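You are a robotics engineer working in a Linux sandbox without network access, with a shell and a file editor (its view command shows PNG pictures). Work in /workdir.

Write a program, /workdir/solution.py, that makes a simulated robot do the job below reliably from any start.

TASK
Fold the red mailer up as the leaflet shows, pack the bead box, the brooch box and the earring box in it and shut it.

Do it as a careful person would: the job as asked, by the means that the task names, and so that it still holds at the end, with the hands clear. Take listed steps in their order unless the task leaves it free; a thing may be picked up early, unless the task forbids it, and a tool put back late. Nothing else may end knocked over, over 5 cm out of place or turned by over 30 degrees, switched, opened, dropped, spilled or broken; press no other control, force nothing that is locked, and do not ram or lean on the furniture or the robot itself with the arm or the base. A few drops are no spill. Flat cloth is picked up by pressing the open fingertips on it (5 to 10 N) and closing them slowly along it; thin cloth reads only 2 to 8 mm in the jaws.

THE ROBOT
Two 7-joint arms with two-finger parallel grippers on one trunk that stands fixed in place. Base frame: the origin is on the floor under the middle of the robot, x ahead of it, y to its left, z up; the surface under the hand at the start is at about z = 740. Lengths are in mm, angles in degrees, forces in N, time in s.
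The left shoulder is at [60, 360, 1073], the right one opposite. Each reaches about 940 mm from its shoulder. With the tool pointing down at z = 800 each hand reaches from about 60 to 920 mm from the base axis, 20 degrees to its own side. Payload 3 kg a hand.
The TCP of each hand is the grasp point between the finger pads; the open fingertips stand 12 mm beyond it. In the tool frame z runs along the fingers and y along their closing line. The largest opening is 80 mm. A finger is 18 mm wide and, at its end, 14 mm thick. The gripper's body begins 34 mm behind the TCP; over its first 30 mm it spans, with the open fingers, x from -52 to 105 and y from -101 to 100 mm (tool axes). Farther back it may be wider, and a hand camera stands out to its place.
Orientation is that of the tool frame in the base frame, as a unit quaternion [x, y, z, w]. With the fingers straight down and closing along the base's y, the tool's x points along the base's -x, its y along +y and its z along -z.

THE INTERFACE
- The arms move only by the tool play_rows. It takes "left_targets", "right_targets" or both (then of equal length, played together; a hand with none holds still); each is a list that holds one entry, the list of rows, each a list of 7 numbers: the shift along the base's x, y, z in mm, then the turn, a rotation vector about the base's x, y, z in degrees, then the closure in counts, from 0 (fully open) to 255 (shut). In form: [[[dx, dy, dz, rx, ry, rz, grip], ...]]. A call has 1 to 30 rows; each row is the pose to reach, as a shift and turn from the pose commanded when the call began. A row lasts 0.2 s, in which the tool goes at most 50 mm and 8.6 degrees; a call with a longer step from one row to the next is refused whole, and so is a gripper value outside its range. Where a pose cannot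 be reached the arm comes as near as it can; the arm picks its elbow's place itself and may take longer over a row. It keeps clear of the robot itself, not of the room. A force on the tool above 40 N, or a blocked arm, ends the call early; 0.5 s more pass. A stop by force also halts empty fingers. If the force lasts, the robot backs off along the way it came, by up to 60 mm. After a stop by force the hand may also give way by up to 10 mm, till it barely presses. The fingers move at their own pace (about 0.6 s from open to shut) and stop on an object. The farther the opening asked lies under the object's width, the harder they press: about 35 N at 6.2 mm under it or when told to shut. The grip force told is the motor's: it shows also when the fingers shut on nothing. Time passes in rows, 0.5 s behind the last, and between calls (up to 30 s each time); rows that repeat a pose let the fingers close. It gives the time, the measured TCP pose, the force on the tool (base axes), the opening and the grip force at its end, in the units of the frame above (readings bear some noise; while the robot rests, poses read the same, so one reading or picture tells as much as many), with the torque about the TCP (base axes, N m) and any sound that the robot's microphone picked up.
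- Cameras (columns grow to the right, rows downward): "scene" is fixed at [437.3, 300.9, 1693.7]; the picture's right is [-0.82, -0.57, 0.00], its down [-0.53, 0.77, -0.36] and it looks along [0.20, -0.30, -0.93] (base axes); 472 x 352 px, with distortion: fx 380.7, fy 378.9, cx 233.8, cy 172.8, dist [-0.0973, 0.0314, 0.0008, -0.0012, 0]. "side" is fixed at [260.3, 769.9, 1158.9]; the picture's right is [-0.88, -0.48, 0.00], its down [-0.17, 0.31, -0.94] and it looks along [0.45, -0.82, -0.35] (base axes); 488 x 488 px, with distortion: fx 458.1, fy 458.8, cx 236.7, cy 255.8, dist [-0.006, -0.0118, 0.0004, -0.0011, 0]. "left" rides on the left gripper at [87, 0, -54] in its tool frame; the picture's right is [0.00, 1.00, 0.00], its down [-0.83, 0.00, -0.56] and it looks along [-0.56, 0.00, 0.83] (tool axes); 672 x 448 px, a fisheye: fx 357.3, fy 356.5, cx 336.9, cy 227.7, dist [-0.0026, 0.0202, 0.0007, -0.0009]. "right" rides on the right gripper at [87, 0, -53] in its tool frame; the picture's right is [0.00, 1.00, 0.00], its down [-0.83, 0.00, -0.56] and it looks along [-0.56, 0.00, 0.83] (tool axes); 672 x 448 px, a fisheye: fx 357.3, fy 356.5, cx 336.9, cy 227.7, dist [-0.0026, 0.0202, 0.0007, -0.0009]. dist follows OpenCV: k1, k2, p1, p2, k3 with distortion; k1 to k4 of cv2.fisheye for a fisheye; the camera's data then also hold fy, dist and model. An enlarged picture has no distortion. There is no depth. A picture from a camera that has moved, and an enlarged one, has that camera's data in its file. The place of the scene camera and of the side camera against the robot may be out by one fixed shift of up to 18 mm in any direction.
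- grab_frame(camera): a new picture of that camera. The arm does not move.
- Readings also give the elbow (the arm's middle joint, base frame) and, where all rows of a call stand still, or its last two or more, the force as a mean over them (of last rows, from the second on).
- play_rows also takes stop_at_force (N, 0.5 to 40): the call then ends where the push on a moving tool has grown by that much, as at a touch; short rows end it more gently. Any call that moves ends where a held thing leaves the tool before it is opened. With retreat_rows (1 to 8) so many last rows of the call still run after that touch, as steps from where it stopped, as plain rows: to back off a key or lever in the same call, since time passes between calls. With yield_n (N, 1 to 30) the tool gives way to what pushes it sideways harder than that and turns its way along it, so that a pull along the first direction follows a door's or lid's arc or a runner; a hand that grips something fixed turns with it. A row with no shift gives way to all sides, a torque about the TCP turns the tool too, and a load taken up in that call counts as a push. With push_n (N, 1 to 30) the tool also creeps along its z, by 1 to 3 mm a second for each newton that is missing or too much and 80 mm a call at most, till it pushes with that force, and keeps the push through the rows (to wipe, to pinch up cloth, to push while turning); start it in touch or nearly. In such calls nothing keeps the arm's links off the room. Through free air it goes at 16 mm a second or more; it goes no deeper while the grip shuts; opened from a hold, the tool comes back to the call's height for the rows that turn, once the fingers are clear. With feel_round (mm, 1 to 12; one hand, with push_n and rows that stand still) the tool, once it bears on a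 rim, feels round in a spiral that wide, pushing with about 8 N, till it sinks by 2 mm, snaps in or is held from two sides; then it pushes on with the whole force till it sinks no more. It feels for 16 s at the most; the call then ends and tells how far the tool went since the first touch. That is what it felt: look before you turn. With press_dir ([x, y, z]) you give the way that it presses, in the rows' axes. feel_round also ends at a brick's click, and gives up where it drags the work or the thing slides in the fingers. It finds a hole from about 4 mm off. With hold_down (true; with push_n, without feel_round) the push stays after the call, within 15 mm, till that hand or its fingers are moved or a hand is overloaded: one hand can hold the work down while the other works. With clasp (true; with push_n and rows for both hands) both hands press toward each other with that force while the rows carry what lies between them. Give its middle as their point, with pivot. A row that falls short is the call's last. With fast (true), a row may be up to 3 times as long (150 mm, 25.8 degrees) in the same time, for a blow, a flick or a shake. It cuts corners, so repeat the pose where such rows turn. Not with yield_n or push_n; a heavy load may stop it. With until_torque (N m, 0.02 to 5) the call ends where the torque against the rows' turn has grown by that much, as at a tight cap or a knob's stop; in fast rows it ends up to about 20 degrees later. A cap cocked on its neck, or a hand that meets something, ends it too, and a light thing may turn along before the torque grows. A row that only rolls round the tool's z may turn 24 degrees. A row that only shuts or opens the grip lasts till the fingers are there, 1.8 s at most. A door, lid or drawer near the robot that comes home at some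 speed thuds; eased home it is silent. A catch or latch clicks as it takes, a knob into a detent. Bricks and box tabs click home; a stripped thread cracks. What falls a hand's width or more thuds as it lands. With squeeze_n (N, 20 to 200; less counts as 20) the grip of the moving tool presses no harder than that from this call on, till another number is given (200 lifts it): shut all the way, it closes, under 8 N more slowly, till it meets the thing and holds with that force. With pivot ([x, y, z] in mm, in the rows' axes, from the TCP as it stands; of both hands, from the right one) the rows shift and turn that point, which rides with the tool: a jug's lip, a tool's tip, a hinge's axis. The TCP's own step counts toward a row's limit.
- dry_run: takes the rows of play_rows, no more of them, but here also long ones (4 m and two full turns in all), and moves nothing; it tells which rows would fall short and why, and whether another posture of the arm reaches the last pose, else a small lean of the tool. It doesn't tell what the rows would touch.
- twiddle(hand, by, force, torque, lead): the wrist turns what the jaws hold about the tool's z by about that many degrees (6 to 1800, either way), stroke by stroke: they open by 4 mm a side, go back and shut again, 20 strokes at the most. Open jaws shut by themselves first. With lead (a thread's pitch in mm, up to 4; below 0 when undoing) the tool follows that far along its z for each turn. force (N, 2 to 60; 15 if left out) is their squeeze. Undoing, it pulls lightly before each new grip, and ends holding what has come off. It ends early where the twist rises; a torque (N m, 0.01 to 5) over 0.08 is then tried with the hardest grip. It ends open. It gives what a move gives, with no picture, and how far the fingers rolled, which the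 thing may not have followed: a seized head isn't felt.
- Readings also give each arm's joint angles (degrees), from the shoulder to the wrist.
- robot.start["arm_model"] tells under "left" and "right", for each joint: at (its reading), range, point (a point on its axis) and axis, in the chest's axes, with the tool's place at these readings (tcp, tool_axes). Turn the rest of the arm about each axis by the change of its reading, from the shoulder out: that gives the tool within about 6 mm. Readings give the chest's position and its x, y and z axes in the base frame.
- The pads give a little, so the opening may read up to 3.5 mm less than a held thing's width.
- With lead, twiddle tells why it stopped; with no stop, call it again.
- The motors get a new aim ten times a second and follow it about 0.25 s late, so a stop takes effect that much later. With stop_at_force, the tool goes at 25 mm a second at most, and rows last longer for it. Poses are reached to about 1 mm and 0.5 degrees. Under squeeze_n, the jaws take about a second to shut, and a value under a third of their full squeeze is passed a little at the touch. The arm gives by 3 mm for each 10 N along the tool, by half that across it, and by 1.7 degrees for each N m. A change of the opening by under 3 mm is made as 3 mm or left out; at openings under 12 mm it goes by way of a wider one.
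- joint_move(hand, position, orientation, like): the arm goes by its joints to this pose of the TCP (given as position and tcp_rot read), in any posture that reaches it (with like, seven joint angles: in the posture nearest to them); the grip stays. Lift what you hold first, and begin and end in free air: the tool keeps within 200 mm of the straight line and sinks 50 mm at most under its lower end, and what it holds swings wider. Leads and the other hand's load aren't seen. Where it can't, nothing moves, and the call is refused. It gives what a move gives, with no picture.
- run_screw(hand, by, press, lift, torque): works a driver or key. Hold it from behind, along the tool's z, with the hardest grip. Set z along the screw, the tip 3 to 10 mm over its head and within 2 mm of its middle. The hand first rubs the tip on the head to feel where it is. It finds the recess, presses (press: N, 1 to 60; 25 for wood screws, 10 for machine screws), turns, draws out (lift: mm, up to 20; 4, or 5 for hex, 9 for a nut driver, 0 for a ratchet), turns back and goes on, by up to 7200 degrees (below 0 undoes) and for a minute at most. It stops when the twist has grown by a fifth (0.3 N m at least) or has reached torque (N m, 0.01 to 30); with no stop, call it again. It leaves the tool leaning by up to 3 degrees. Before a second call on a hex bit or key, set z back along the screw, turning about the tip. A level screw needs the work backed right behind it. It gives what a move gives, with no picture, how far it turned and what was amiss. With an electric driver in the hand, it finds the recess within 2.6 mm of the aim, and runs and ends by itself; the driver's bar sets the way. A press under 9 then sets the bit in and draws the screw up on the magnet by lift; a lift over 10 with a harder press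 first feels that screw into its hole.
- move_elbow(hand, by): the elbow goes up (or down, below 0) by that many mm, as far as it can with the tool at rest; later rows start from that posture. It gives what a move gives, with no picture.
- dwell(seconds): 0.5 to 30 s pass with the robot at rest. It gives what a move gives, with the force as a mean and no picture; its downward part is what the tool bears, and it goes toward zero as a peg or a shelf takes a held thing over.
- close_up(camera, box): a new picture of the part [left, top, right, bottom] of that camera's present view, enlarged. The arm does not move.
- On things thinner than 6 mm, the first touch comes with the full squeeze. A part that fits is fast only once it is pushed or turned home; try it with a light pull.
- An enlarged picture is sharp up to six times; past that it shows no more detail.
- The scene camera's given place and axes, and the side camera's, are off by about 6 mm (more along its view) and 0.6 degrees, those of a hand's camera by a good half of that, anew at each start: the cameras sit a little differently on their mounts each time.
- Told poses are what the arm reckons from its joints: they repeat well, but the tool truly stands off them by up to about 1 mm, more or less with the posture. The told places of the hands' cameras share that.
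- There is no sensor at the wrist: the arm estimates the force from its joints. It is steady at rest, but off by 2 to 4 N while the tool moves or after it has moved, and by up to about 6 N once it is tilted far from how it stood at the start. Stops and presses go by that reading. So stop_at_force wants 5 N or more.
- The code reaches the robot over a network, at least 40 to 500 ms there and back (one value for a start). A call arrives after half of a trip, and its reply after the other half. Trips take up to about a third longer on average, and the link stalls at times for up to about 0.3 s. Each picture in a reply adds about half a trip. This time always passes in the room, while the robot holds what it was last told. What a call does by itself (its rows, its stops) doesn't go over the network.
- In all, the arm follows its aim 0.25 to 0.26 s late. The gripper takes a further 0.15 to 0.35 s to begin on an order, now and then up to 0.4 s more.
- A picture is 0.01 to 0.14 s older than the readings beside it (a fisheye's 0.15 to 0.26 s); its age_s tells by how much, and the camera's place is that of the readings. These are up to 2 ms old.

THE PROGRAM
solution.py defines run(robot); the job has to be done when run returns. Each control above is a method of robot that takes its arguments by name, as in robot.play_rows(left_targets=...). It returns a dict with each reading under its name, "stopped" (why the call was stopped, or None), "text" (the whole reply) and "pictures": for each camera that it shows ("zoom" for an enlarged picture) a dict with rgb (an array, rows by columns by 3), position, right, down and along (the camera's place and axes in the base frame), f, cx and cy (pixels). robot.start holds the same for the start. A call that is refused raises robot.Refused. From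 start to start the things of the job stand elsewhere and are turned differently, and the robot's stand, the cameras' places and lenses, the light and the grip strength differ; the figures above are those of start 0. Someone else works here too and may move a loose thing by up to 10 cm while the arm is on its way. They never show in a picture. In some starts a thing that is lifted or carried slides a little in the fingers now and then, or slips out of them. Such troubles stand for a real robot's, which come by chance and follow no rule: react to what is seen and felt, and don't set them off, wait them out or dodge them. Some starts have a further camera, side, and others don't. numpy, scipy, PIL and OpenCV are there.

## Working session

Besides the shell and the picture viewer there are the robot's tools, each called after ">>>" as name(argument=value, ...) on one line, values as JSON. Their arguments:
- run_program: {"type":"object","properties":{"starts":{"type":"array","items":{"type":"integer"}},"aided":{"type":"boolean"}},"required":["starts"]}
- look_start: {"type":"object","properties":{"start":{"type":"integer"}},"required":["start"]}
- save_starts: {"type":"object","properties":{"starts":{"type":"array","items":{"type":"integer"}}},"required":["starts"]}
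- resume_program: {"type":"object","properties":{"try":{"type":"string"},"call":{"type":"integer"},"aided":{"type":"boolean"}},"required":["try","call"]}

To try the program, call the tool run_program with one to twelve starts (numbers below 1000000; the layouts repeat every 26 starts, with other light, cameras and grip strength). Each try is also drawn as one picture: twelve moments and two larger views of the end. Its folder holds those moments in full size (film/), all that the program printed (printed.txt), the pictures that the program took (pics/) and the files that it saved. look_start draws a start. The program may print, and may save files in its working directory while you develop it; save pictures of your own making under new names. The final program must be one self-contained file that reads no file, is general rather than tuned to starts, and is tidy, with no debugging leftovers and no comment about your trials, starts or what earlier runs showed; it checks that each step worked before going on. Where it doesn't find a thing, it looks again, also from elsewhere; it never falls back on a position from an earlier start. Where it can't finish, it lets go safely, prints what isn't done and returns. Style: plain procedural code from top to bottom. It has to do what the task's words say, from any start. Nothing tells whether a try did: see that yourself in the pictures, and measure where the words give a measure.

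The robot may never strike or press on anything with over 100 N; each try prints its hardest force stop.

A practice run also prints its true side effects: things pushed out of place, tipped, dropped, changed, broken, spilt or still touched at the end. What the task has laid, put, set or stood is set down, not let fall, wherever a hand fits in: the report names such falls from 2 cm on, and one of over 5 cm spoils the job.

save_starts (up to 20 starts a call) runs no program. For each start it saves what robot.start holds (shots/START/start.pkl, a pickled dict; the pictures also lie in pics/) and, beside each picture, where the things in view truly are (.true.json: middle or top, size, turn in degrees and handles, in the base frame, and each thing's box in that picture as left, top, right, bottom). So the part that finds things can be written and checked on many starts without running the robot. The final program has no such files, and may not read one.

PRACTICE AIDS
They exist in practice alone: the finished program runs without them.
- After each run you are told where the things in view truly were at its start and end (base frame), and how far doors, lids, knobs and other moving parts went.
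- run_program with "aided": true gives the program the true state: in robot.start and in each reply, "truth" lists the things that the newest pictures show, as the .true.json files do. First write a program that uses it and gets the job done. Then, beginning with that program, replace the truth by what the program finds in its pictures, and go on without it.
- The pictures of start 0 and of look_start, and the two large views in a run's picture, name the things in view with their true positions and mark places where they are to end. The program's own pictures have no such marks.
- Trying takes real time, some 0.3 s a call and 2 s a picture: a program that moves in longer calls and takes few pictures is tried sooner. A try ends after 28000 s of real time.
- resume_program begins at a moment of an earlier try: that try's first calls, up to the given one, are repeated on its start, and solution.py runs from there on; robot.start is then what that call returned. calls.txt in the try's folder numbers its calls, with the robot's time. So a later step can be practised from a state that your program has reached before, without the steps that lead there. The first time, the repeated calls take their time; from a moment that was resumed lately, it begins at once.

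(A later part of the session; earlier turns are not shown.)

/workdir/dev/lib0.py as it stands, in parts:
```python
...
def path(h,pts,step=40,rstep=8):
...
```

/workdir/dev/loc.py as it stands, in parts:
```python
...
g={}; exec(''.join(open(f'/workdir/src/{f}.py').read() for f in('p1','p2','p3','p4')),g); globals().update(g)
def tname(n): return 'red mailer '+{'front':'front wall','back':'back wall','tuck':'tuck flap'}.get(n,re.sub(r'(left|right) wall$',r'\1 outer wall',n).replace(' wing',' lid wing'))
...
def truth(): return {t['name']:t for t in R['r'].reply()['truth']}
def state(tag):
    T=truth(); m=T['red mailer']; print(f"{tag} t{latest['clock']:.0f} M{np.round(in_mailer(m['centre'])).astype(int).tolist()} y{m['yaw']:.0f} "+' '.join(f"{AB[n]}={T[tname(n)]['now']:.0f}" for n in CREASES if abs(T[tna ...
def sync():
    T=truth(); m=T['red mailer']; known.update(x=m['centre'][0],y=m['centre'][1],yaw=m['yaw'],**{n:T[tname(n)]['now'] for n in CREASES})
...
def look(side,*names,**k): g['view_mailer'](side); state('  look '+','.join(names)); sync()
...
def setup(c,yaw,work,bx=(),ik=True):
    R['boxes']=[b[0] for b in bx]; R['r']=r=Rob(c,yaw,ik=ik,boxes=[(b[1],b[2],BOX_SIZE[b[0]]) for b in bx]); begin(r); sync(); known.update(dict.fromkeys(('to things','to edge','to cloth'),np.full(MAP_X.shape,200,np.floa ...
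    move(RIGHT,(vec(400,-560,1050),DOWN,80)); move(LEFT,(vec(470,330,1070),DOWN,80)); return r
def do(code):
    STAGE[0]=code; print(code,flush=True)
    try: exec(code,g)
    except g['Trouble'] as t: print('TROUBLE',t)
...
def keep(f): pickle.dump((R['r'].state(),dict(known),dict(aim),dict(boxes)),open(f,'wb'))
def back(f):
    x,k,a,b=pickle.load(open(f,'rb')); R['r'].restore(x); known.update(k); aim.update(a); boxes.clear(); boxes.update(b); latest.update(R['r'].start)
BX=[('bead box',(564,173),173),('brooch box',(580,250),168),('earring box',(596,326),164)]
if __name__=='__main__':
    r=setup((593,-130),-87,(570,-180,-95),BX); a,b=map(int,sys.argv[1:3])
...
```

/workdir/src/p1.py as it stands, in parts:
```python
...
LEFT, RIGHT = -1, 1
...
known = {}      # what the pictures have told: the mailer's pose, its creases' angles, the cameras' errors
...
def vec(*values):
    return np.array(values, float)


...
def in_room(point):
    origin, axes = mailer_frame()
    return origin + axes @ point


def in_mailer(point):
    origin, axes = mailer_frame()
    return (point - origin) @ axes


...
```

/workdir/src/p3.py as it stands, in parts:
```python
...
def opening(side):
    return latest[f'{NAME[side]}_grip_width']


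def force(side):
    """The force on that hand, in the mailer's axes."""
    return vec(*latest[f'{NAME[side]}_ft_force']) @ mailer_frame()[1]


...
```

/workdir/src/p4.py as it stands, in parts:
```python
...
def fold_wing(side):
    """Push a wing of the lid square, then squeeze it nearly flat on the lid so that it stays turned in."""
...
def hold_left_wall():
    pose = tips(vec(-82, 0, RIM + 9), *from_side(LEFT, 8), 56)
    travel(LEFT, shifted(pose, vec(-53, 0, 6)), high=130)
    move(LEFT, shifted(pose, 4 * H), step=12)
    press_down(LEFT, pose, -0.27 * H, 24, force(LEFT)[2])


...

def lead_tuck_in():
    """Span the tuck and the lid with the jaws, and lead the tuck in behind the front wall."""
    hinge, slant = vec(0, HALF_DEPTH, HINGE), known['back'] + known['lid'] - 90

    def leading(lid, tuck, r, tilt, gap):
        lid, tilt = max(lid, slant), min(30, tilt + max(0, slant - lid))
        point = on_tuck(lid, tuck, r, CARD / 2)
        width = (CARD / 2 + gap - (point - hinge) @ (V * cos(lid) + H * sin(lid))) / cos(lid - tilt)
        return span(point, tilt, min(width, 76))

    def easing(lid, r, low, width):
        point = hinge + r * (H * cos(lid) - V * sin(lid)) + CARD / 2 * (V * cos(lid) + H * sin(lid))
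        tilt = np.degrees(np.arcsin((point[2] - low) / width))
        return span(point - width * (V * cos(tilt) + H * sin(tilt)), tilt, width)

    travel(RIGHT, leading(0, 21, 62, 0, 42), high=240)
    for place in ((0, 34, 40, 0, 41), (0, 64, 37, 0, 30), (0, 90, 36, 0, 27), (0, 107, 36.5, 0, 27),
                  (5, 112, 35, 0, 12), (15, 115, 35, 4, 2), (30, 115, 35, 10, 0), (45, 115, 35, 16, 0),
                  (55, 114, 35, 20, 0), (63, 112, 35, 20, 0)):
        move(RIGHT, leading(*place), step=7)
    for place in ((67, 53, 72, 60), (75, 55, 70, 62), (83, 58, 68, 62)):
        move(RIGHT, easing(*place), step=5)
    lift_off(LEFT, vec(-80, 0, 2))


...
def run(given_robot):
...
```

View /workdir/v/a.png

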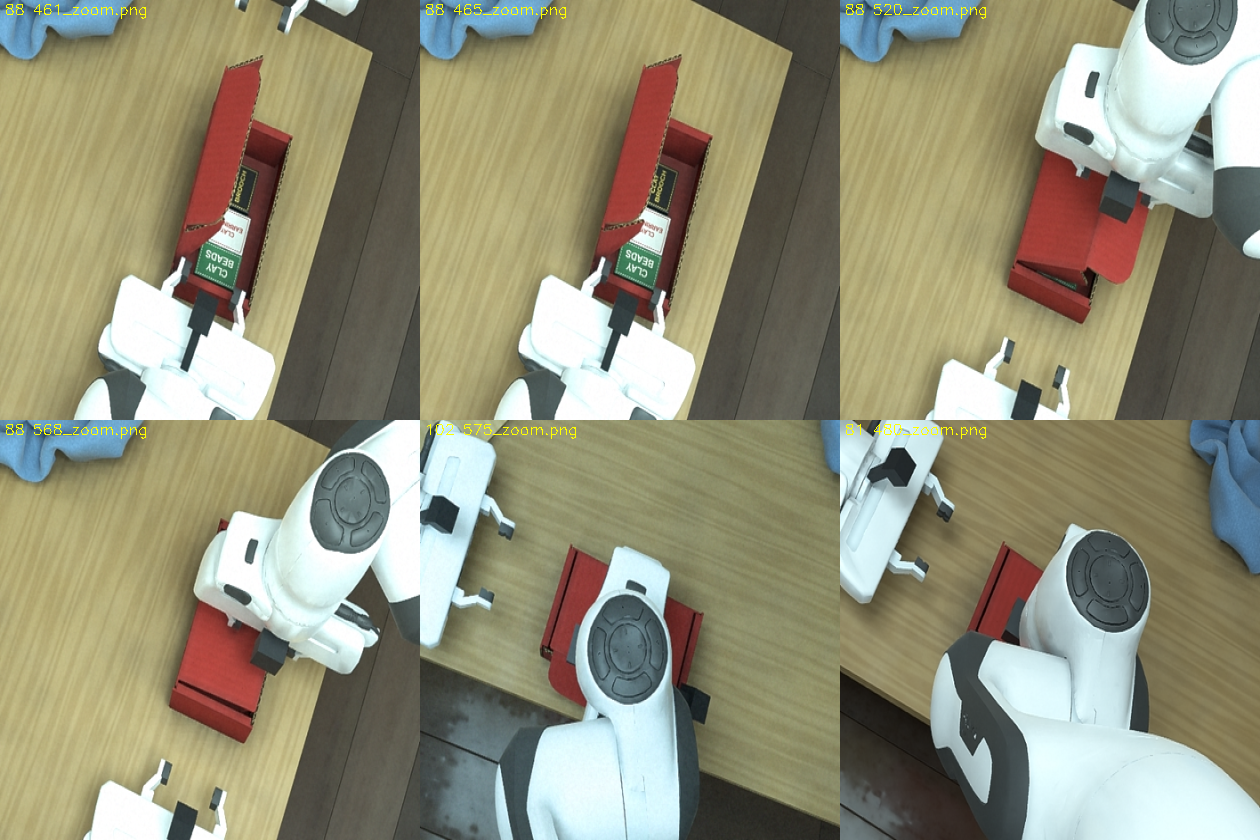

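```bash
cd /workdir/runs; ls 033_start102 | grep -v pkl; tail -45 033_start102/calls.txt | cut -c1-220; grep -n "parts that move" -r 033_start102/*.txt | head -2 | cut -c1-300
```

```text
calls.txt
ck00_0.txt
ck01_22.txt
ck02_75.txt
ck03_131.txt
ck04_158.txt
ck05_325.txt
ck06_389.txt
ck07_407.txt
ck08_425.txt
ck09_454.txt
ck09_547.txt
film
film.png
log.txt
pics
printed.txt
solution.py
503 1016.0 s play_rows
504 1016.8 s play_rows
505 1016.9 s grab_frame
506 1017.0 s close_up
507 1021.2 s play_rows
508 1022.5 s play_rows
509 1023.7 s play_rows
510 1024.9 s play_rows
511 1025.9 s play_rows
512 1027.1 s play_rows
513 1028.2 s play_rows
514 1030.8 s play_rows
515 1031.5 s play_rows
516 1033.4 s play_rows
517 1034.6 s play_rows
518 1035.6 s play_rows
519 1036.6 s play_rows
520 1037.5 s play_rows
521 1038.5 s play_rows
522 1040.1 s play_rows
523 1041.2 s play_rows
524 1041.3 s close_up
525 1042.5 s play_rows
526 1047.1 s dwell
527 1048.2 s play_rows
528 1049.2 s play_rows
529 1049.3 s close_up
530 1054.9 s play_rows
531 1058.5 s play_rows
532 1058.6 s grab_frame
533 1058.7 s close_up
534 1062.6 s play_rows
535 1062.7 s close_up
536 1063.5 s play_rows
537 1064.3 s play_rows
538 1066.0 s play_rows
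539 1068.2 s play_rows
540 1069.0 s play_rows
541 1070.2 s play_rows
542 1071.9 s play_rows
543 1075.1 s play_rows
544 1078.3 s play_rows
545 1078.3 s grab_frame
546 1080.8 s play_rows
547 1080.9 s close_up
```

```bash
cd /workdir/runs; ls -d 02[5-9]*; sed -n '/lead_tuck\|close_lid\|shut/,$p' 027*/log.txt | tail -50 | cut -c1-220
```

```text
025_start9
026_start9
027_start9
028_start10
028_start12
028_start13
028_start18
028_start21
028_start25
029_start10
029_start9
wing shut t537 l:-46,47,128 F-4,1,-3 w12  M1,0,2 y-92 F=90 B=90 tuck=43 Lw=164
wing rest t549 l:-149,38,128 F-0,-1,-3 w42  M-0,0,2 y-92 F=90 B=90 Lw=97
free t551 l:-150,38,128 F-1,-0,-3 w42 r:90,-121,85 F-2,1,-1 w30  M-0,0,1 y-92 F=90 tuck=43 Lw=97
half t561 l:-260,-20,200 F0,-0,-1 w42 r:259,-20,200 F-2,-0,0 w30  M-0,-0,1 y-92 tuck=43 Lw=97
hold t573 l:-81,-0,73 F-4,-5,17 w54  M-0,-0,1 y-92 F=90 B=90 tuck=43 Lw=97
wing t583 r:79,23,128 F5,4,1 w0  M1,0,2 y-92 F=90 tuck=43 Lw=97 Rw=90
wing shut t588 r:45,47,128 F1,2,2 w13  M-0,1,2 y-92 B=90 tuck=43 Lw=98 Rw=163
wing rest t600 r:150,39,128 F0,3,-0 w42  M-0,1,1 y-92 F=90 B=90 Lw=97 Rw=95
k0 t610 r:-0,63,198 F-0,-1,2 w64  M-0,1,1 y-92 F=90 B=90 tuck=45 Lw=97 Rw=95
k1 t612 r:-0,52,182 F-1,0,3 w64  M-0,1,1 y-92 F=90 B=90 tuck=65 Lw=97 Rw=95
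k2 t613 r:-1,49,167 F1,-1,4 w64  M-0,1,1 y-92 F=90 B=90 tuck=85 Lw=97 Rw=95
k3 t615 r:-1,50,157 F-0,-2,5 w64  M-0,1,1 y-92 F=90 B=90 tuck=103 Lw=97 Rw=95
k4 t616 r:-1,35,151 F-2,-0,3 w46  M-0,1,1 y-92 F=90 B=90 lid=8 tuck=110 Lw=97 Rw=95
k5 t618 r:-1,17,142 F-1,1,5 w37  M-0,1,1 y-91 F=90 B=91 lid=13 tuck=114 Lw=99 Rw=95
k6 t620 r:-1,-1,128 F-2,1,6 w36  M1,1,1 y-92 F=90 B=91 lid=27 tuck=114 Lw=99 Rw=95
k7 t622 r:-1,-13,110 F-2,-1,7 w38  M1,1,1 y-92 F=90 B=91 lid=42 tuck=116 Lw=99 Rw=95
k8 t624 r:-1,-19,97 F-1,-1,6 w42  M1,1,1 y-92 F=90 B=91 lid=53 tuck=113 Lw=97 Rw=95
k9 t626 r:-1,-20,84 F-2,-1,2 w48  M1,1,1 y-92 F=90 B=90 lid=63 tuck=110 Lw=97 Rw=95
in t628 r:-0,-25,81 F-1,1,2 w60  M1,1,1 y-92 F=89 B=91 lid=64 tuck=106 Lw=97 Rw=95
in t629 r:-1,-31,76 F-2,3,2 w60  M1,1,1 y-92 F=89 B=91 lid=73 tuck=102 Lw=97 Rw=95
in t630 r:-0,-36,71 F-3,2,2 w64  M1,1,1 y-92 F=89 B=91 lid=82 tuck=97 Lw=97 Rw=95
down t634 r:-1,-34,68 F-0,-0,2 w63  M1,2,1 y-92 F=89 B=91 lid=88 tuck=92 Lw=97 Rw=95
down t636 r:-1,-34,66 F-1,-0,3 w63  M-0,2,1 y-92 F=89 B=91 lid=89 tuck=90 Lw=97 Rw=95
eased t642 l:-161,1,75 F-0,-1,-3 w57 r:0,-34,72 F-1,1,-2 w63  M-0,2,2 y-92 F=89 B=91 lid=90 tuck=90 Lw=97 Rw=95
shut t647 l:-161,1,75 F-1,-1,-4 w57 r:-0,-34,150 F-2,1,-1 w63  M-0,2,2 y-92 F=89 lid=90 tuck=90 Lw=97 Rw=95
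end t656 l:-260,-22,200 F1,-1,-2 w57 r:260,-22,200 F-1,1,0 w63  M-0,-0,2 y-92 lid=90 Lw=97 Rw=95
```

```bash
cd /workdir/runs; grep -n "  ! " 033_start{102,88,81}/log.txt | grep -v astride | cut -c1-260; sed -n '446,463p' 033_start88/calls.txt | tr '\n' ';'; echo; sed -n '497,514p' 033_start88/calls.txt | tr '\n' ';'; echo;  sed -n '412,429p' 033_start81/calls.txt | tr '\n' ';'
```

```text
033_start102/log.txt:16:  ! c61 t126 raise_back<g left hand out of reach, approached as far as the arm can: row 18 (row 18: the arm is stretched; short by 4.0 mm and 1.0 degrees)
033_start102/log.txt:215:  ! c514 t1031 lead_tuck_in<g stopped in row 4 (right hand): the held thing left the tool; the commanded pose is now the measured one
033_start88/log.txt:157:  ! c453 t971 lead_tuck_in<g stopped in row 4 (right hand): the held thing left the tool; the commanded pose is now the measured one
446 960.6 s play_rows;447 962.5 s play_rows;448 963.7 s play_rows;449 964.9 s play_rows;450 965.9 s play_rows;451 967.4 s play_rows;452 968.6 s play_rows;453 970.9 s play_rows;454 971.8 s play_rows;455 973.9 s play_rows;456 975.2 s play_rows;457 976.4 s play_rows;458 978.0 s play_rows;459 979.0 s play_rows;460 980.0 s play_rows;461 981.4 s play_rows;462 982.4 s play_rows;463 982.5 s close_up;
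497 1045.8 s close_up;498 1049.8 s play_rows;499 1051.7 s play_rows;500 1052.9 s play_rows;501 1054.2 s play_rows;502 1055.2 s play_rows;503 1056.5 s play_rows;504 1057.8 s play_rows;505 1059.1 s play_rows;506 1060.5 s play_rows;507 1061.9 s play_rows;508 1063.4 s play_rows;509 1064.9 s play_rows;510 1065.9 s play_rows;511 1066.9 s play_rows;512 1068.5 s play_rows;513 1069.5 s play_rows;514 1069.6 s close_up;
412 890.9 s close_up;413 894.6 s play_rows;414 896.1 s play_rows;415 897.4 s play_rows;416 898.7 s play_rows;417 899.8 s play_rows;418 901.1 s play_rows;419 902.4 s play_rows;420 904.3 s play_rows;421 906.4 s play_rows;422 908.3 s play_rows;423 910.2 s play_rows;424 911.8 s play_rows;425 912.9 s play_rows;426 913.9 s play_rows;427 915.6 s play_rows;428 917.6 s play_rows;429 917.8 s close_up;
```

```bash
cd /workdir/dev; python - <<'E'
import cv2,numpy as np
def z(r,n): 
    im=cv2.imread(f'/workdir/runs/033_start{r}/pics/{n}'); h,w=im.shape[:2]; im=im[h//6:h*5//6,w//6:w*5//6]; im=cv2.resize(im,(600,600),interpolation=cv2.INTER_CUBIC); cv2.putText(im,f'{r} {n}',(4,14),0,0.5,(0,255,255)); return im
cv2.imwrite('/workdir/v/a.png',np.vstack([np.hstack([z(88,'515_zoom.png'),z(88,'568_zoom.png')]),np.hstack([z(102,'575_zoom.png'),z(102,'580_zoom.png')])]))
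E
```

```text
(no output)
```

View /workdir/v/a.png

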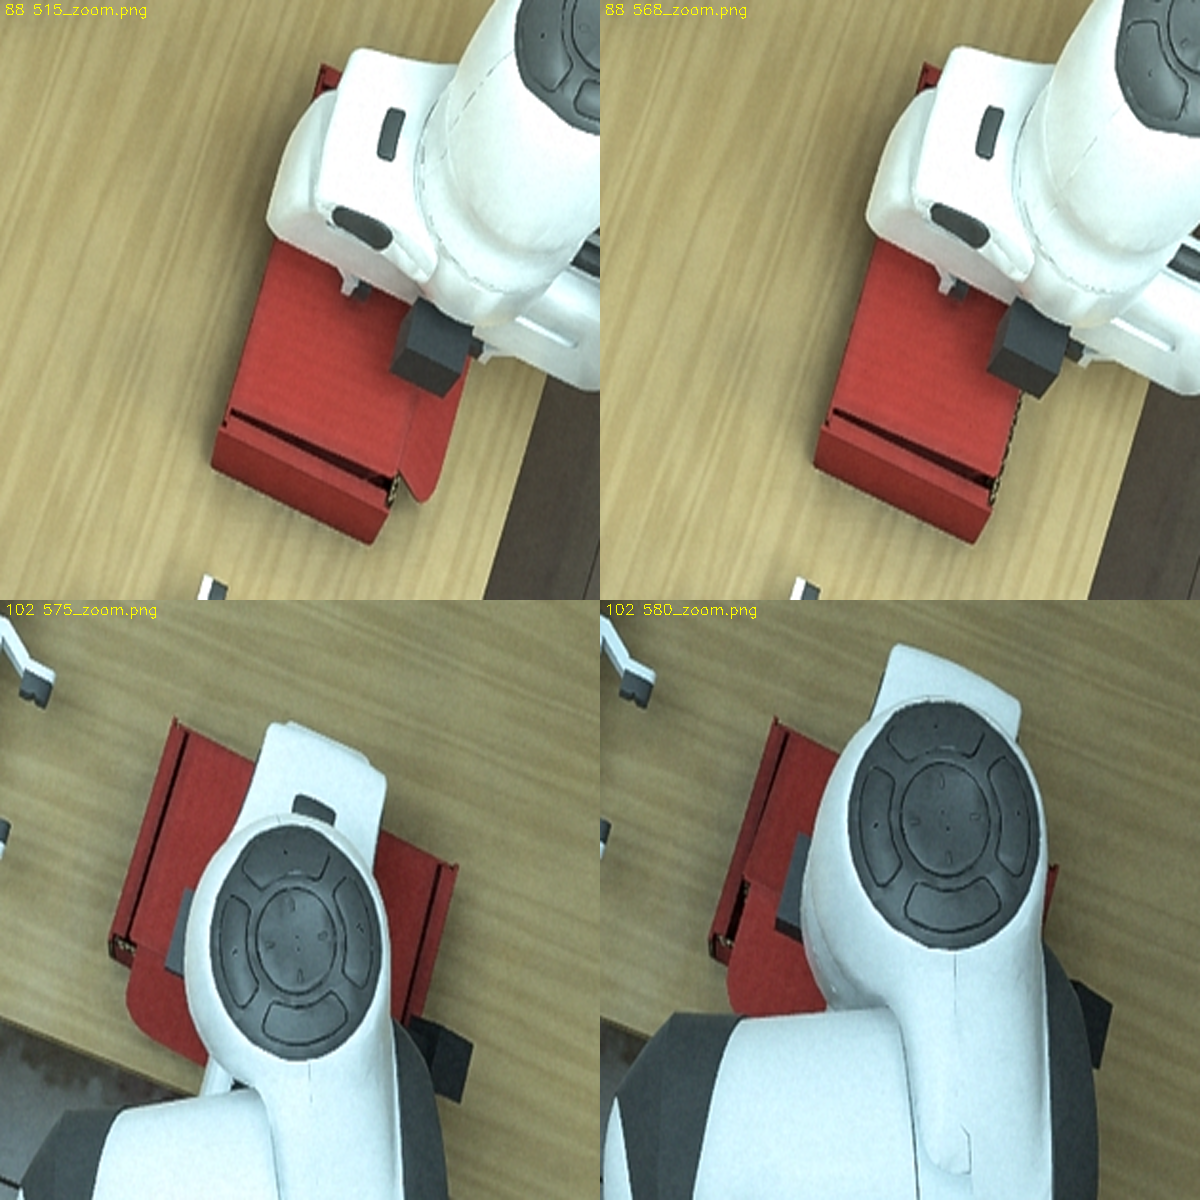

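```bash
cd /workdir/dev; cat > l1.py <<'E'
import loc,sys,os
from loc import *
import mujoco
r=setup((593,-130),-87,(570,-180,-95),BX,ik=False)
if not os.path.exists('st9b.pkl'):
    back('st9.pkl'); do("hold_left_wall(); look(RIGHT); fold_wing(RIGHT); look(RIGHT)"); keep('st9b.pkl')
def contacts():
    o={}
    for i in range(r.d.ncon):
        c=r.d.contact[i]; a,b=r.m.geom(c.geom1).name,r.m.geom(c.geom2).name
        if ('tuck' in a+b or 'lid' in a+b):
            F=np.zeros(6); mujoco.mj_contactForce(r.m,r.d,i,F); k=(a+'/'+b).replace('right ','R').replace('left ','L').replace(' flap','').replace('finger','f')
            o[k]=o.get(k,0)+F[0]
    return {k:round(v) for k,v in o.items() if v>0.4}
m0=g['move']
def mv(side,*a,**k):
    x=m0(side,*a,**k); T=truth(); n=lambda s:T[tname(s)]['now']
    if V_: print(f"   lid {n('lid'):.0f} tuck {n('tuck'):.0f} w {n('left wing'):.0f},{n('right wing'):.0f} M{np.round(in_mailer(T['red mailer']['centre']),1)} tilt{T['red mailer']['tilt']} F{np.round(force(RIGHT))} w{opening(RIGHT):.0f}",contacts())
    return x
g['move']=mv
def trial(dv=0,dh=0,mu=1,wing=8,code='lead_tuck_in()',v=False):
    global V_; V_=False
    back('st9b.pkl')
    for i in range(r.m.ngeom):
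        if 'finger' in r.m.geom(i).name: r.m.geom_friction[i,0]=mu
    for n in('left lid wing','right lid wing'): r.rest[r.names.index(n)]+=wing
    r.run(1); sync(); known['z']+=dh; p=in_room(vec(0,dv,0)); known.update(x=p[0],y=p[1]); V_=v
    do(code); state(f'dv{dv} dh{dh} mu{mu} wing{wing}')
if __name__=='__main__':
    trial(v=True); trial(3,0,1.5,v=True); trial(-3,0,1.5,v=True)
E
time python l1.py 2>&1 | cut -c1-200
```

```text
hold_left_wall(); look(RIGHT); fold_wing(RIGHT); look(RIGHT)
  look  t16 M[-1, 1, 1] y-88 F=87 B=85 tuck=42 Lfe=89 Lbe=89 Lo=90 Lt=91 Li=89 Lw=89 Rfe=89 Rbe=89 Ro=90 Rt=90 Ri=90
  look  t48 M[0, 0, 1] y-88 F=86 B=84 tuck=42 Lfe=89 Lbe=89 Lo=89 Lt=92 Li=89 Lw=89 Rfe=89 Rbe=89 Ro=90 Rt=90 Ri=90 Rw=89
lead_tuck_in()
   lid 2 tuck 42 w 97,97 M[-0.1 -0.   1.2] tilt0 F[ 0. -0. -0.] w64 {}
   lid -2 tuck 60 w 97,97 M[-0.2  0.1  1.2] tilt0 F[ 2. -1.  3.] w64 {'tuck/Rf1': 3}
   lid -0 tuck 78 w 97,97 M[-0.3  0.2  1.2] tilt0 F[ 2. -2.  4.] w64 {'tuck/Rf1': 3, 'Rpad1-710/tuck': 1}
   lid 1 tuck 94 w 97,97 M[-0.4  0.4  1.2] tilt0 F[ 3. -2.  4.] w64 {'tuck/Rf1': 3}
   lid 1 tuck 105 w 97,97 M[-0.5  0.5  1.2] tilt0 F[ 3. -2.  4.] w64 {'tuck/Rf1': 4}
   lid 8 tuck 106 w 97,97 M[-0.5  0.6  1.2] tilt0 F[ 3. -0.  5.] w47 {'Rpad-1710/lid': 1, 'tuck/Rf1': 4}
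   lid 11 tuck 111 w 97,97 M[-0.7  0.6  1.2] tilt0 F[ 4. -0.  8.] w37 {'lid/Rf-1': 1, 'Rpad-1710/lid': 4, 'tuck/Rf1': 5}
   lid 28 tuck 112 w 97,97 M[-0.8  0.6  1.2] tilt0 F[ 5. -2.  9.] w37 {'lid/Rf-1': 6, 'tuck/Rf1': 5}
   lid 43 tuck 112 w 97,97 M[-1.   0.8  1.2] tilt0 F[ 4. -3.  7.] w39 {'lid/Rf-1': 5, 'tuck/Rf1': 5}
   lid 53 tuck 111 w 97,97 M[-1.1  0.9  1.2] tilt0 F[ 5. -4.  7.] w42 {'lid/Rf-1': 7, 'tuck/Rf1': 5}
   lid 63 tuck 106 w 97,97 M[-1.2  1.   1.2] tilt0 F[ 4. -4.  6.] w48 {'lid/Rf-1': 9, 'tuck/Rf1': 4}
   lid 64 tuck 100 w 97,97 M[-1.2  0.9  1.2] tilt0 F[2. 2. 5.] w60 {'front wall/tuck': 3, 'lid/Rf-1': 8}
   lid 72 tuck 99 w 97,97 M[-1.1  0.3  1.2] tilt0 F[2. 4. 4.] w63 {'front wall/tuck': 3, 'lid/Rf-1': 5}
   lid 81 tuck 95 w 97,97 M[-1.1  0.2  1.2] tilt0 F[-0.  0.  3.] w62 {'front wall/tuck': 2}
   lid 81 tuck 95 w 97,97 M[-1.3  0.2  1.3] tilt0 F[-2. -0.  3.] w62 {'front wall/tuck': 2, 'lid/Rf-1': 3}
   lid 81 tuck 95 w 97,97 M[-1.3  0.2  1.3] tilt0 F[-2. -0.  3.] w62 {'front wall/tuck': 2, 'lid/Rf-1': 3}
dv0 dh0 mu1 wing8 t68 M[-1, 0, 1] y-87 F=84 B=91 lid=81 tuck=95 Lfe=89 Lbe=89 Lo=90 Lt=90 Li=90 Lw=97 Rfe=89 Rbe=89 Ro=90 Rt=90 Ri=90 Rw=97
lead_tuck_in()
   lid 2 tuck 42 w 97,97 M[-0.1 -3.   1.2] tilt0 F[ 0.  0. -0.] w64 {}
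   lid -2 tuck 60 w 97,97 M[-0.2 -2.9  1.2] tilt0 F[ 2. -1.  3.] w64 {'tuck/Rf1': 3}
   lid -0 tuck 77 w 97,97 M[-0.3 -2.8  1.2] tilt0 F[ 2. -2.  4.] w64 {'tuck/Rf1': 4}
   lid 0 tuck 94 w 97,97 M[-0.4 -2.6  1.2] tilt0 F[ 2. -2.  4.] w65 {'tuck/Rf1': 4}
   lid 0 tuck 106 w 97,97 M[-0.5 -2.5  1.2] tilt0 F[ 3. -2.  4.] w64 {'tuck/Rf1': 4}
   lid 7 tuck 107 w 97,97 M[-0.5 -2.4  1.2] tilt0 F[ 3. -0.  6.] w47 {'Rpad-1710/lid': 3, 'tuck/Rf1': 4}
   lid 9 tuck 113 w 97,97 M[-0.7 -2.4  1.2] tilt0 F[ 4. -1. 10.] w38 {'Rpad-1710/lid': 6, 'tuck/Rlid wing': 1, 'tuck/Llid wing': 1, 'tuck/Rf1': 8}
   lid 26 tuck 113 w 97,97 M[-0.8 -2.3  1.2] tilt0 F[ 3. -4. 13.] w37 {'lid/Rf-1': 7, 'tuck/Llid wing': 1, 'tuck/Rf1': 6}
   lid 49 tuck 107 w 97,97 M[-1.  -2.1  1.2] tilt0 F[ 5. -3.  9.] w40 {'lid/Rf-1': 10, 'tuck/Rf1': 5}
   lid 62 tuck 100 w 97,97 M[-1.1 -1.7  1.2] tilt0 F[ 5. -7.  9.] w42 {'lid/Rf-1': 8, 'tuck/Rf1': 5}
   lid 70 tuck 100 w 97,97 M[-1.1 -1.6  1.2] tilt0 F[ 3. -4.  5.] w48 {'lid/Rf-1': 6, 'tuck/Rf1': 4}
   lid 72 tuck 92 w 97,97 M[-1.2 -1.6  1.2] tilt0 F[-0. -0.  6.] w60 {'front wall/tuck': 3, 'lid/Rf-1': 8}
   lid 76 tuck 95 w 97,97 M[-1.2 -1.7  1.2] tilt0 F[-0. -1.  4.] w62 {'front wall/tuck': 2, 'lid/Rf-1': 3}
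   lid 81 tuck 95 w 97,97 M[-1.3 -1.7  1.2] tilt0 F[ 1. -0.  3.] w62 {'front wall/tuck': 2, 'lid/Rf-1': 2}
   lid 81 tuck 95 w 97,97 M[-1.6 -1.7  1.3] tilt0 F[-2. -0.  3.] w62 {'front wall/tuck': 2, 'lid/Rf-1': 3}
   lid 81 tuck 95 w 97,97 M[-1.6 -1.7  1.3] tilt0 F[-2.  0.  3.] w62 {'front wall/tuck': 2, 'lid/Rf-1': 3}
dv3 dh0 mu1.5 wing8 t88 M[-2, -2, 1] y-87 F=84 B=91 lid=81 tuck=95 Lfe=89 Lbe=89 Lo=90 Lt=90 Li=90 Lw=97 Rfe=89 Rbe=89 Ro=90 Rt=90 Ri=90 Rw=97
lead_tuck_in()
   lid 2 tuck 42 w 97,97 M[-0.1  3.   1.2] tilt0 F[ 0. -0. -0.] w64 {}
   lid 2 tuck 42 w 97,97 M[-0.2  3.   1.2] tilt0 F[ 0.  0. -0.] w64 {}
   lid 2 tuck 42 w 97,97 M[-0.3  3.   1.2] tilt0 F[ 0.  0. -0.] w64 {}
   lid 2 tuck 42 w 97,97 M[-0.3  3.   1.2] tilt0 F[ 0.  0. -0.] w64 {}
   ! mv lead_tuck_in hit {'tuck flap/right body': 1.5}
   lid -1 tuck 56 w 97,97 M[-0.4  3.1  1.2] tilt0 F[ 1. -1.  3.] w64 {'tuck/Rbody': 3}
   ! mv lead_tuck_in hit {'tuck flap/right body': 3.6}
   lid 3 tuck 56 w 97,97 M[-0.4  3.1  1.2] tilt0 F[3. 0. 5.] w47 {'Rpad-1-710/lid': 1, 'Rpad-1710/lid': 3, 'tuck/Rbody': 5}
   ! mv lead_tuck_in hit {'tuck flap/right body': 15.1}
   lid 10 tuck 51 w 97,97 M[-0.5  3.   1.1] tilt0 F[ 1.  2. 22.] w44 {'lid/Rf-1': 7, 'Rpad-1-710/lid': 14, 'Rpad-1710/lid': 16, 'tuck/Rbody': 30, 'tuck/Rf1': 34}
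   ! mv lead_tuck_in hit {'tuck flap/right body': 17.5}
   lid 37 tuck 36 w 97,97 M[-0.5  3.1  1.1] tilt0 F[ 1. -7. 27.] w46 {'lid/Rf-1': 29, 'tuck/Rbody': 32, 'tuck/Rf1': 42}
   ! mv lead_tuck_in hit {'tuck flap/right body': 17.4} force right row 3 [-23. -17.  35.]
TROUBLE the right hand met something
dv-3 dh0 mu1.5 wing8 t101 M[1, 2, 1] y-88 F=85 B=83 lid=50 tuck=27 Lfe=89 Lbe=89 Lo=89 Lt=90 Li=90 Lw=97 Rfe=89 Rbe=89 Ro=90 Rt=90 Ri=90 Rw=97
real	1m53.136s
user	1m52.880s
sys	0m0.253s
```

```bash
cd /workdir/runs; grep -l "Rt=" 0[12]*/log.txt | tr '\n' ' '; echo; grep -h -E "Rt=" 027*/log.txt 026*/log.txt 025*/log.txt | grep -v Lt= | grep -E "r:(6|7|8|9)[0-9]," | cut -c1-170 | head -70
```

```text
017_start9/log.txt 018_start9/log.txt 020_start9/log.txt 022_start9/log.txt 024_start9/log.txt 025_start9/log.txt 026_start9/log.txt 027_start9/log.txt 029_start9/log.txt 
pinched t358 r:60,-55,42 F-1,1,1 w3  M0,-0,6 y-92 F=89 B=89 Lfe=79 Lbe=76 Rfe=89 Rbe=89 Ro=90 Rt=85 Ri=94
F90 t364 r:60,-51,42 F-1,-1,2 w3  M-0,1,2 y-92 F=90 B=89 Rfe=89 Rbe=89 Ro=90 Rt=85 Ri=94
heaved t365 r:66,-51,67 F0,0,-1 w3  M0,-0,40 y-92 F=90 B=89 Rfe=89 Rbe=89 Ro=90 Rt=85 Ri=94
```

```bash
cd /workdir/runs; grep -E "roll_flap|seat|click" 030*/log.txt 032*/log.txt 029*/log.txt | cut -c1-200 | sed 's/log.txt://; s/Lfe=[0-9]* Lbe=[0-9]* //' | head -120
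```

```text
030_start35/  roll_flap c191 t430 M-0.6,0.5,0.1 F=90 B=80 Rfe=89 Rbe=90 Ro=89 Rt=77 Ri=66
030_start35/   seat start [70.5, -13.9, 27.5] F[-1, -1, 2] w39.7 g0 M-0.6,0.5,0.1 F=90 B=80 Rfe=89 Rbe=90 Ro=88 Rt=77 Ri=66
030_start35/   seat (27, 26, 90.6, 0, 0) [77.4, -13.3, 27.3] F[-1, -2, -1] w26.2 g2 M-0.6,0.7,0.4 F=90 B=80 Rfe=89 Rbe=89 Ro=89 Rt=76 Ri=82
030_start35/   seat (27, 15, 90.6, 0, 0) [82.6, -14.0, 27.6] F[0, -1, -2] w14.7 g4 M-0.4,0.3,0.1 F=90 B=80 Rfe=89 Rbe=89 Ro=89 Rt=74 Ri=99
030_start35/   seat (27, 6, 90.6, 0, 0) [85.4, -14.0, 27.5] F[-4, -1, 1] w9.1 g15 M0.5,0.1,0.4 F=90 B=81 Rfe=90 Rbe=90 Ro=90 Rt=68 Ri=112
030_start35/   seat (19, 6, 90.6, 0, 0) [85.5, -13.6, 27.1] F[-3, -7, 18] w9.1 g16 M0.5,0.1,0.4 F=90 B=81 Rfe=90 Rbe=90 Ro=90 Rt=70 Ri=110
030_start35/   seat (17, 6, 90.6, 0, 0) [85.6, -13.1, 25.5] F[-3, -7, 20] w9.3 g16 M0.5,0.1,0.4 F=90 B=81 Rfe=90 Rbe=90 Ro=90 Rt=72 Ri=108
030_start35/   seat (17, 13, 90.6, 0, 0) [84.7, -13.4, 21.2] F[4, -2, 8] w12.3 g0 M-0.6,0.3,0.1 F=90 B=81 Rfe=90 Rbe=91 Ro=90 Rt=72 Ri=107
030_start35/   seat (17, 6, 90.6, 0, 0) [85.1, -13.2, 21.1] F[-5, -3, 8] w9.1 g24 M-0.1,0.1,0.5 F=89 B=82 Rfe=90 Rbe=90 Ro=90 Rt=74 Ri=106
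030_start35/   seat (17, 17, 90.6, 0, 0) [83.2, -12.8, 20.5] F[5, -2, 9] w17.3 g0 M-1.2,0.6,0.5 F=89 B=82 Rfe=90 Rbe=91 Ro=90 Rt=78 Ri=101
030_start35/   seat (27, 26, 90.6, 0, 0) [77.4, -13.8, 26.7] F[1, 0, -2] w26.2 g0 M-0.6,0.7,0.4 F=90 B=82 Rfe=90 Rbe=90 Ro=90 Rt=78 Ri=102
030_start35/   seat (27, 15, 90.6, 0, 0) [83.2, -14.0, 26.6] F[0, 0, -1] w15.2 g0 M-0.6,0.7,0.4 F=90 B=82 Rfe=90 Rbe=89 Ro=90 Rt=77 Ri=102
030_start35/   seat (27, 6, 90.6, 0, 0) [86.3, -13.9, 26.6] F[-5, -2, -1] w9.1 g24 M0.8,0.5,0.5 F=89 B=82 Rfe=90 Rbe=89 Ro=90 Rt=76 Ri=104
030_start35/   seat (16, 6, 90.6, 0, 0) [86.1, -13.6, 26.3] F[-3, -9, 26] w9.3 g24 M0.8,0.7,0.5 F=89 B=82 Rfe=90 Rbe=89 Ro=90 Rt=77 Ri=103
030_start35/  ! c218 t450 go<seat_tab heard: click
030_start35/   seat (14, 6, 90.6, 0, 0) [86.0, -13.4, 26.1] F[-2, -10, 28] w9.3 g24 M0.8,0.7,0.5 F=89 B=82 Rfe=90 Rbe=89 Ro=90 Rt=80 Ri=100
030_start35/  roll_flap c257 t528 M-1.3,-0.6,0.0 F=90 Lo=90 Lt=99 Li=40 Rfe=90 Rbe=89 Ro=90 Rt=80 Ri=99
030_start35/   seat start [-70.3, -14.4, 27.9] F[1, 2, 2] w40.3 g1 M-1.3,-0.6,0.0 F=90 Lo=90 Lt=99 Li=40
030_start35/   seat (27, 26, 90.6, 0, 0) [-77.2, -14.4, 27.3] F[1, 4, -1] w25.9 g2 M-1.3,-1.1,0.2 F=90 Lo=90 Lt=99 Li=56
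030_start35/   seat (27, 15, 90.6, 0, 0) [-81.8, -14.2, 28.4] F[3, 3, -1] w19.0 g18 M-2.3,-0.6,0.0 F=90 Lo=89 Lt=90 Li=75
030_start35/   seat (27, 6, 90.6, 0, 0) [-86.9, -13.8, 29.5] F[2, 2, 4] w9.1 g18 M-2.3,-0.2,0.2 F=89 Lo=90 Lt=69 Li=111
030_start35/   seat (19, 6, 90.6, 0, 0) [-86.8, -13.7, 29.1] F[-2, -2, 19] w9.1 g20 M-2.3,-0.4,0.2 F=89 Lo=90 Lt=73 Li=107
030_start35/  ! c268 t537 go<seat_tab heard: click
030_start35/   seat (17, 6, 90.6, 0, 0) [-86.7, -13.6, 28.3] F[-2, -4, 21] w9.4 g20 M-2.3,-0.4,0.2 F=89 Lo=90 Lt=80 Li=100
030_start36/  roll_flap c213 t481 M-0.4,0.7,0.0 F=90 B=79 Rfe=89 Rbe=89 Ro=88 Rt=75 Ri=68
030_start36/   seat start [70.6, -14.6, 27.5] F[-1, 2, 2] w40.0 g1 M-0.4,0.7,0.0 F=90 B=79 Rfe=89 Rbe=89 Ro=88 Rt=75 Ri=68
030_start36/   seat (27, 26, 90.6, 0, 0) [77.3, -14.5, 27.6] F[-2, 1, -2] w25.0 g1 M-0.6,0.9,0.3 F=90 B=80 Rfe=89 Rbe=89 Ro=89 Rt=73 Ri=86
030_start36/   seat (27, 15, 90.6, 0, 0) [82.3, -14.1, 26.9] F[-3, 0, -2] w15.4 g2 M0.2,0.7,0.0 F=90 B=80 Rfe=89 Rbe=89 Ro=89 Rt=72 Ri=100
030_start36/   seat (27, 6, 90.6, 0, 0) [86.2, -14.6, 26.7] F[-6, 0, -2] w9.0 g28 M1.2,0.3,0.0 F=90 B=80 Rfe=90 Rbe=90 Ro=90 Rt=69 Ri=111
030_start36/   seat (19, 6, 90.6, 0, 0) [86.2, -14.5, 26.6] F[-4, -6, 16] w9.0 g29 M1.2,0.3,0.0 F=90 B=80 Rfe=90 Rbe=90 Ro=90 Rt=69 Ri=111
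030_start36/   seat (17, 6, 90.6, 0, 0) [86.1, -14.4, 26.6] F[-4, -8, 20] w9.0 g29 M1.2,0.3,0.0 F=90 B=81 Rfe=90 Rbe=90 Ro=90 Rt=69 Ri=111
030_start36/  ! c226 t492 go<seat_tab stopped in row 3 (right hand): the force on the tool passed its limit at 40 N (the readings are from after the stop); the commanded pose is now the measur
030_start50/  roll_flap c196 t437 M0.6,0.2,0.3 F=90 B=80 Rfe=90 Rbe=90 Ro=90 Rt=67 Ri=76
030_start50/   seat start [70.9, -14.4, 27.3] F[-3, 0, 1] w40.0 g1 M0.6,0.2,0.3 F=90 B=80 Rfe=90 Rbe=89 Ro=90 Rt=67 Ri=76
030_start50/   seat (27, 26, 90.6, 0, 0) [77.9, -14.6, 26.4] F[0, 0, 2] w24.4 g2 M0.0,0.1,0.3 F=90 B=81 Rfe=90 Rbe=90 Ro=90 Rt=67 Ri=93
030_start50/   seat (27, 15, 90.6, 0, 0) [83.2, -14.4, 26.5] F[-1, -1, 0] w14.8 g1 M0.2,0.3,0.3 F=90 B=81 Rfe=89 Rbe=89 Ro=89 Rt=69 Ri=104
030_start50/   seat (27, 6, 90.6, 0, 0) [86.5, -14.7, 26.7] F[-5, 0, 0] w9.2 g13 M1.6,0.3,0.3 F=90 B=81 Rfe=90 Rbe=90 Ro=90 Rt=68 Ri=112
030_start50/   seat (19, 6, 90.6, 0, 0) [86.6, -14.2, 25.6] F[-4, -5, 14] w9.2 g13 M1.4,0.2,0.3 F=90 B=81 Rfe=90 Rbe=90 Ro=90 Rt=69 Ri=111
030_start50/   seat (17, 6, 90.6, 0, 0) [86.7, -13.6, 24.0] F[-2, -4, 16] w9.2 g12 M1.4,0.2,0.3 F=90 B=81 Rfe=90 Rbe=90 Ro=90 Rt=69 Ri=111
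030_start50/   seat (17, 13, 90.6, 0, 0) [84.2, -13.3, 21.5] F[1, -3, 11] w12.2 g0 M0.6,0.4,0.3 F=90 B=81 Rfe=90 Rbe=90 Ro=90 Rt=70 Ri=108
030_start50/   seat (17, 6, 90.6, 0, 0) [86.0, -13.2, 21.4] F[-5, 0, 8] w9.2 g16 M0.8,0.2,0.4 F=90 B=81 Rfe=90 Rbe=90 Ro=90 Rt=70 Ri=110
030_start50/   seat (17, 17, 90.6, 0, 0) [84.0, -12.5, 21.3] F[2, -1, 13] w17.0 g0 M-0.4,0.7,0.5 F=90 B=81 Rfe=90 Rbe=91 Ro=90 Rt=69 Ri=110
030_start50/   seat (27, 26, 90.6, 0, 0) [78.1, -14.8, 25.5] F[1, 0, -2] w24.8 g1 M0.6,0.2,0.3 F=90 B=81 Rfe=90 Rbe=90 Ro=90 Rt=62 Ri=98
030_start50/   seat (27, 15, 90.6, 0, 0) [82.7, -14.7, 26.4] F[-2, -1, 0] w15.2 g1 M0.6,0.2,0.3 F=90 B=81 Rfe=89 Rbe=89 Ro=90 Rt=63 Ri=109
030_start50/   seat (27, 6, 90.6, 0, 0) [86.9, -14.8, 26.5] F[-3, -2, 0] w8.9 g22 M1.6,0.3,0.3 F=90 B=81 Rfe=90 Rbe=90 Ro=90 Rt=65 Ri=115
030_start50/   seat (16, 6, 90.6, 0, 0) [86.3, -14.2, 25.6] F[-1, -11, 23] w8.9 g22 M1.0,0.4,0.3 F=90 B=81 Rfe=90 Rbe=90 Ro=90 Rt=66 Ri=114
030_start50/   seat (14, 6, 90.6, 0, 0) [86.1, -13.8, 24.7] F[-1, -12, 26] w9.2 g21 M1.0,0.4,0.3 F=89 B=81 Rfe=90 Rbe=90 Ro=90 Rt=66 Ri=114
030_start50/   seat (14, 13, 90.6, 0, 0) [84.8, -12.9, 21.1] F[1, -4, 16] w12.9 g0 M0.5,1.2,0.3 F=89 B=81 Rfe=90 Rbe=91 Ro=90 Rt=72 Ri=107
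030_start50/   seat (14, 6, 90.6, 0, 0) [85.7, -13.0, 20.7] F[-5, -1, 12] w9.2 g21 M0.5,1.0,0.5 F=89 B=82 Rfe=90 Rbe=90 Ro=90 Rt=74 Ri=106
030_start50/   seat (14, 17, 90.6, 0, 0) [83.9, -12.5, 20.4] F[5, -4, 13] w17.0 g0 M-0.3,0.9,0.7 F=89 B=82 Rfe=90 Rbe=91 Ro=90 Rt=78 Ri=101
030_start50/  ! c231 t461 go<seat_tab heard: click
030_start50/   seat (15, 12, 90.6, 0, 0) [84.3, -12.5, 20.2] F[0, -1, 11] w12.2 g0 M-0.3,0.9,0.7 F=89 B=82 Rfe=90 Rbe=90 Ro=90 Rt=80 Ri=99
030_start50/  roll_flap c270 t537 M-1.0,-0.3,-0.3 F=90 Lo=90 Lt=99 Li=42 Rfe=90 Rbe=89 Ro=90 Rt=80 Ri=100
030_start50/   seat start [-70.1, -14.2, 26.8] F[1, 1, 3] w39.6 g1 M-1.0,-0.3,-0.3 F=90 Lo=90 Lt=99 Li=42
030_start50/   seat (27, 26, 90.6, 0, 0) [-77.4, -14.0, 27.0] F[-1, -1, 1] w25.2 g2 M-1.0,-0.3,-0.3 F=90 Lo=90 Lt=99 Li=58
030_start50/   seat (27, 15, 90.6, 0, 0) [-81.6, -13.8, 27.5] F[2, -1, 2] w19.6 g17 M-2.1,-0.1,0.0 F=90 Lo=89 Lt=90 Li=74
030_start50/   seat (27, 6, 90.6, 0, 0) [-87.0, -13.3, 29.7] F[-2, -3, 10] w9.2 g33 M-2.0,0.6,-0.3 F=88 Lo=90 Lt=69 Li=111
030_start50/   seat (19, 6, 90.6, 0, 0) [-86.2, -13.4, 29.2] F[-2, -6, 18] w9.2 g23 M-2.1,0.9,0.0 F=89 Lo=90 Lt=70 Li=110
030_start50/  ! c281 t546 go<seat_tab heard: click
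030_start50/   seat (17, 6, 90.6, 0, 0) [-86.1, -12.7, 26.1] F[0, -5, 17] w9.2 g14 M-1.8,0.6,-0.3 F=89 Lo=90 Lt=82 Li=99
032_start65/  roll_flap c194 t449 M0.5,-0.3,-0.6 F=90 B=80 Rfe=90 Rbe=89 Ro=90 Rt=66 Ri=77
032_start65/    seat [78.0, -14.2, 27.6] F[-1, 1, 0] w26.2 g1  
032_start65/    seat [83.0, -14.2, 27.1] F[-3, 2, 0] w16.6 g1  
032_start65/    seat [86.7, -14.2, 26.7] F[-5, 1, 1] w9.0 g28  
032_start65/    seat [86.5, -14.4, 26.8] F[-2, 1, 1] w13.1 g1  
032_start65/    seat [85.2, -13.1, 20.7] F[-1, -5, 20] w12.8 g0  
032_start65/    seat [85.4, -12.9, 20.7] F[0, -5, 20] w9.0 g30  
032_start65/    seat [85.1, -13.0, 21.1] F[-1, 1, 1] w17.0 g1  
032_start65/    seat [84.9, -13.1, 21.2] F[-1, 1, -1] w12.2 g0  
032_start65/    seat [85.6, -13.1, 21.2] F[-1, 1, 0] w9.0 g30  
032_start65/    seat [85.4, -13.1, 21.2] F[-1, 1, -1] w13.1 g1  
032_start65/    seat [85.9, -14.5, 27.1] F[-2, 1, -3] w13.1 g1  
032_start65/    seat [77.8, -14.4, 27.8] F[1, 0, -1] w26.2 g1  
032_start65/    seat [83.1, -14.2, 26.9] F[-2, 0, -1] w15.4 g1  
032_start65/    seat [86.3, -14.3, 26.9] F[-3, -1, 0] w9.0 g30  
032_start65/    seat [86.1, -14.4, 26.9] F[-2, 0, 0] w13.1 g1  
032_start65/    seat [84.7, -13.7, 20.6] F[0, -9, 24] w12.8 g0  
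032_start65/    seat [85.2, -13.2, 20.7] F[0, -6, 22] w9.0 g25  
032_start65/    seat [85.1, -13.3, 20.9] F[0, 1, 0] w17.0 g0  
032_start65/    seat [85.0, -12.3, 21.0] F[0, -1, 3] w12.2 g0  
032_start65/    seat [85.1, -12.4, 21.0] F[0, 0, 3] w9.0 g18  
032_start65/    seat [85.2, -12.4, 21.0] F[1, 0, 3] w13.1 g0  
032_start65/    seat [85.7, -14.5, 27.1] F[-1, 1, -3] w13.4 g0  
032_start65/    seat [77.8, -14.3, 27.5] F[2, 1, -2] w25.9 g1  
032_start65/    seat [82.9, -14.3, 27.5] F[1, 2, -2] w15.4 g2  
032_start65/    seat [86.1, -14.5, 27.1] F[-3, 1, -2] w9.0 g31  
032_start65/    seat [85.7, -14.3, 27.2] F[-1, 2, -2] w13.1 g1  
032_start65/    seat [85.1, -13.6, 20.6] F[0, -9, 24] w12.8 g0  
032_start65/    seat [85.3, -13.4, 20.6] F[1, -7, 24] w9.0 g21  
032_start65/    seat [84.8, -12.5, 21.0] F[-1, 0, 2] w17.3 g0  
032_start65/    seat [84.7, -12.6, 20.9] F[-1, 0, 1] w12.2 g1  
032_start65/    seat [85.6, -12.7, 20.8] F[-1, 0, 3] w9.0 g29  
032_start65/    seat [85.5, -12.8, 20.8] F[-1, 0, 3] w13.1 g0  
032_start65/    seat [85.8, -14.3, 26.7] F[-2, 0, -3] w13.1 g0  
032_start65/  seat c228 t504 M0.9,-0.3,-0.6 F=90 B=81 Rfe=90 Rbe=90 Ro=90 Rt=65 Ri=111
032_start65/  roll_flap c270 t580 M-1.1,-0.5,-0.4 F=90 B=78 Rfe=89 Rbe=89 Ro=88 Rt=53 Ri=92
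032_start65/    seat [77.0, -13.6, 27.6] F[-1, 1, -1] w26.2 g1  
032_start65/    seat [82.1, -13.8, 27.0] F[-3, 1, -1] w13.4 g2  
032_start65/    seat [85.4, -14.4, 26.5] F[-6, 0, -1] w8.6 g29  
032_start65/    seat [84.9, -14.1, 26.7] F[-3, 1, -2] w13.1 g2  
032_start65/    seat [84.6, -13.0, 21.9] F[0, -3, 21] w13.1 g2  
032_start65/    seat [84.4, -12.9, 21.8] F[0, -4, 22] w8.6 g31  
032_start65/    seat [83.7, -12.8, 22.1] F[-2, 2, 2] w17.0 g1  
032_start65/    seat [83.5, -12.8, 22.0] F[-2, 1, 2] w12.2 g2  
032_start65/    seat [83.7, -12.9, 21.8] F[-2, 1, 2] w8.6 g30  
032_start65/    seat [83.8, -12.9, 21.9] F[-2, 1, 4] w12.8 g0  
032_start65/    seat [85.5, -14.2, 26.5] F[0, 2, -2] w12.8 g1  
032_start65/    seat [77.8, -13.8, 27.6] F[0, 2, 0] w26.2 g1  
032_start65/    seat [82.5, -14.1, 26.6] F[-2, 2, -2] w15.4 g1  
032_start65/    seat [85.4, -14.4, 27.2] F[-6, 2, 0] w9.0 g18  
032_start65/    seat [85.0, -14.4, 26.8] F[-3, 3, -1] w13.1 g1  
032_start65/    seat [84.6, -13.2, 21.1] F[0, -8, 25] w13.1 g0  
032_start65/    seat [83.8, -13.0, 20.8] F[-3, -7, 24] w9.0 g18  
032_start65/    seat [83.5, -12.8, 21.3] F[-2, 1, 0] w17.0 g0  
032_start65/    seat [83.2, -12.9, 21.7] F[-2, 1, -1] w12.2 g0  
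032_start65/    seat [83.4, -12.9, 21.5] F[-1, 1, -1] w9.0 g30  
032_start65/    seat [83.1, -12.9, 21.7] F[-2, 0, -1] w13.1 g0  
032_start65/    seat [85.2, -13.9, 27.0] F[-2, 2, -3] w13.1 g1  
032_start65/    seat [77.2, -14.0, 26.8] F[0, 1, 0] w26.2 g1  
032_start65/    seat [82.5, -13.9, 26.9] F[-1, 0, 0] w12.8 g1  
```

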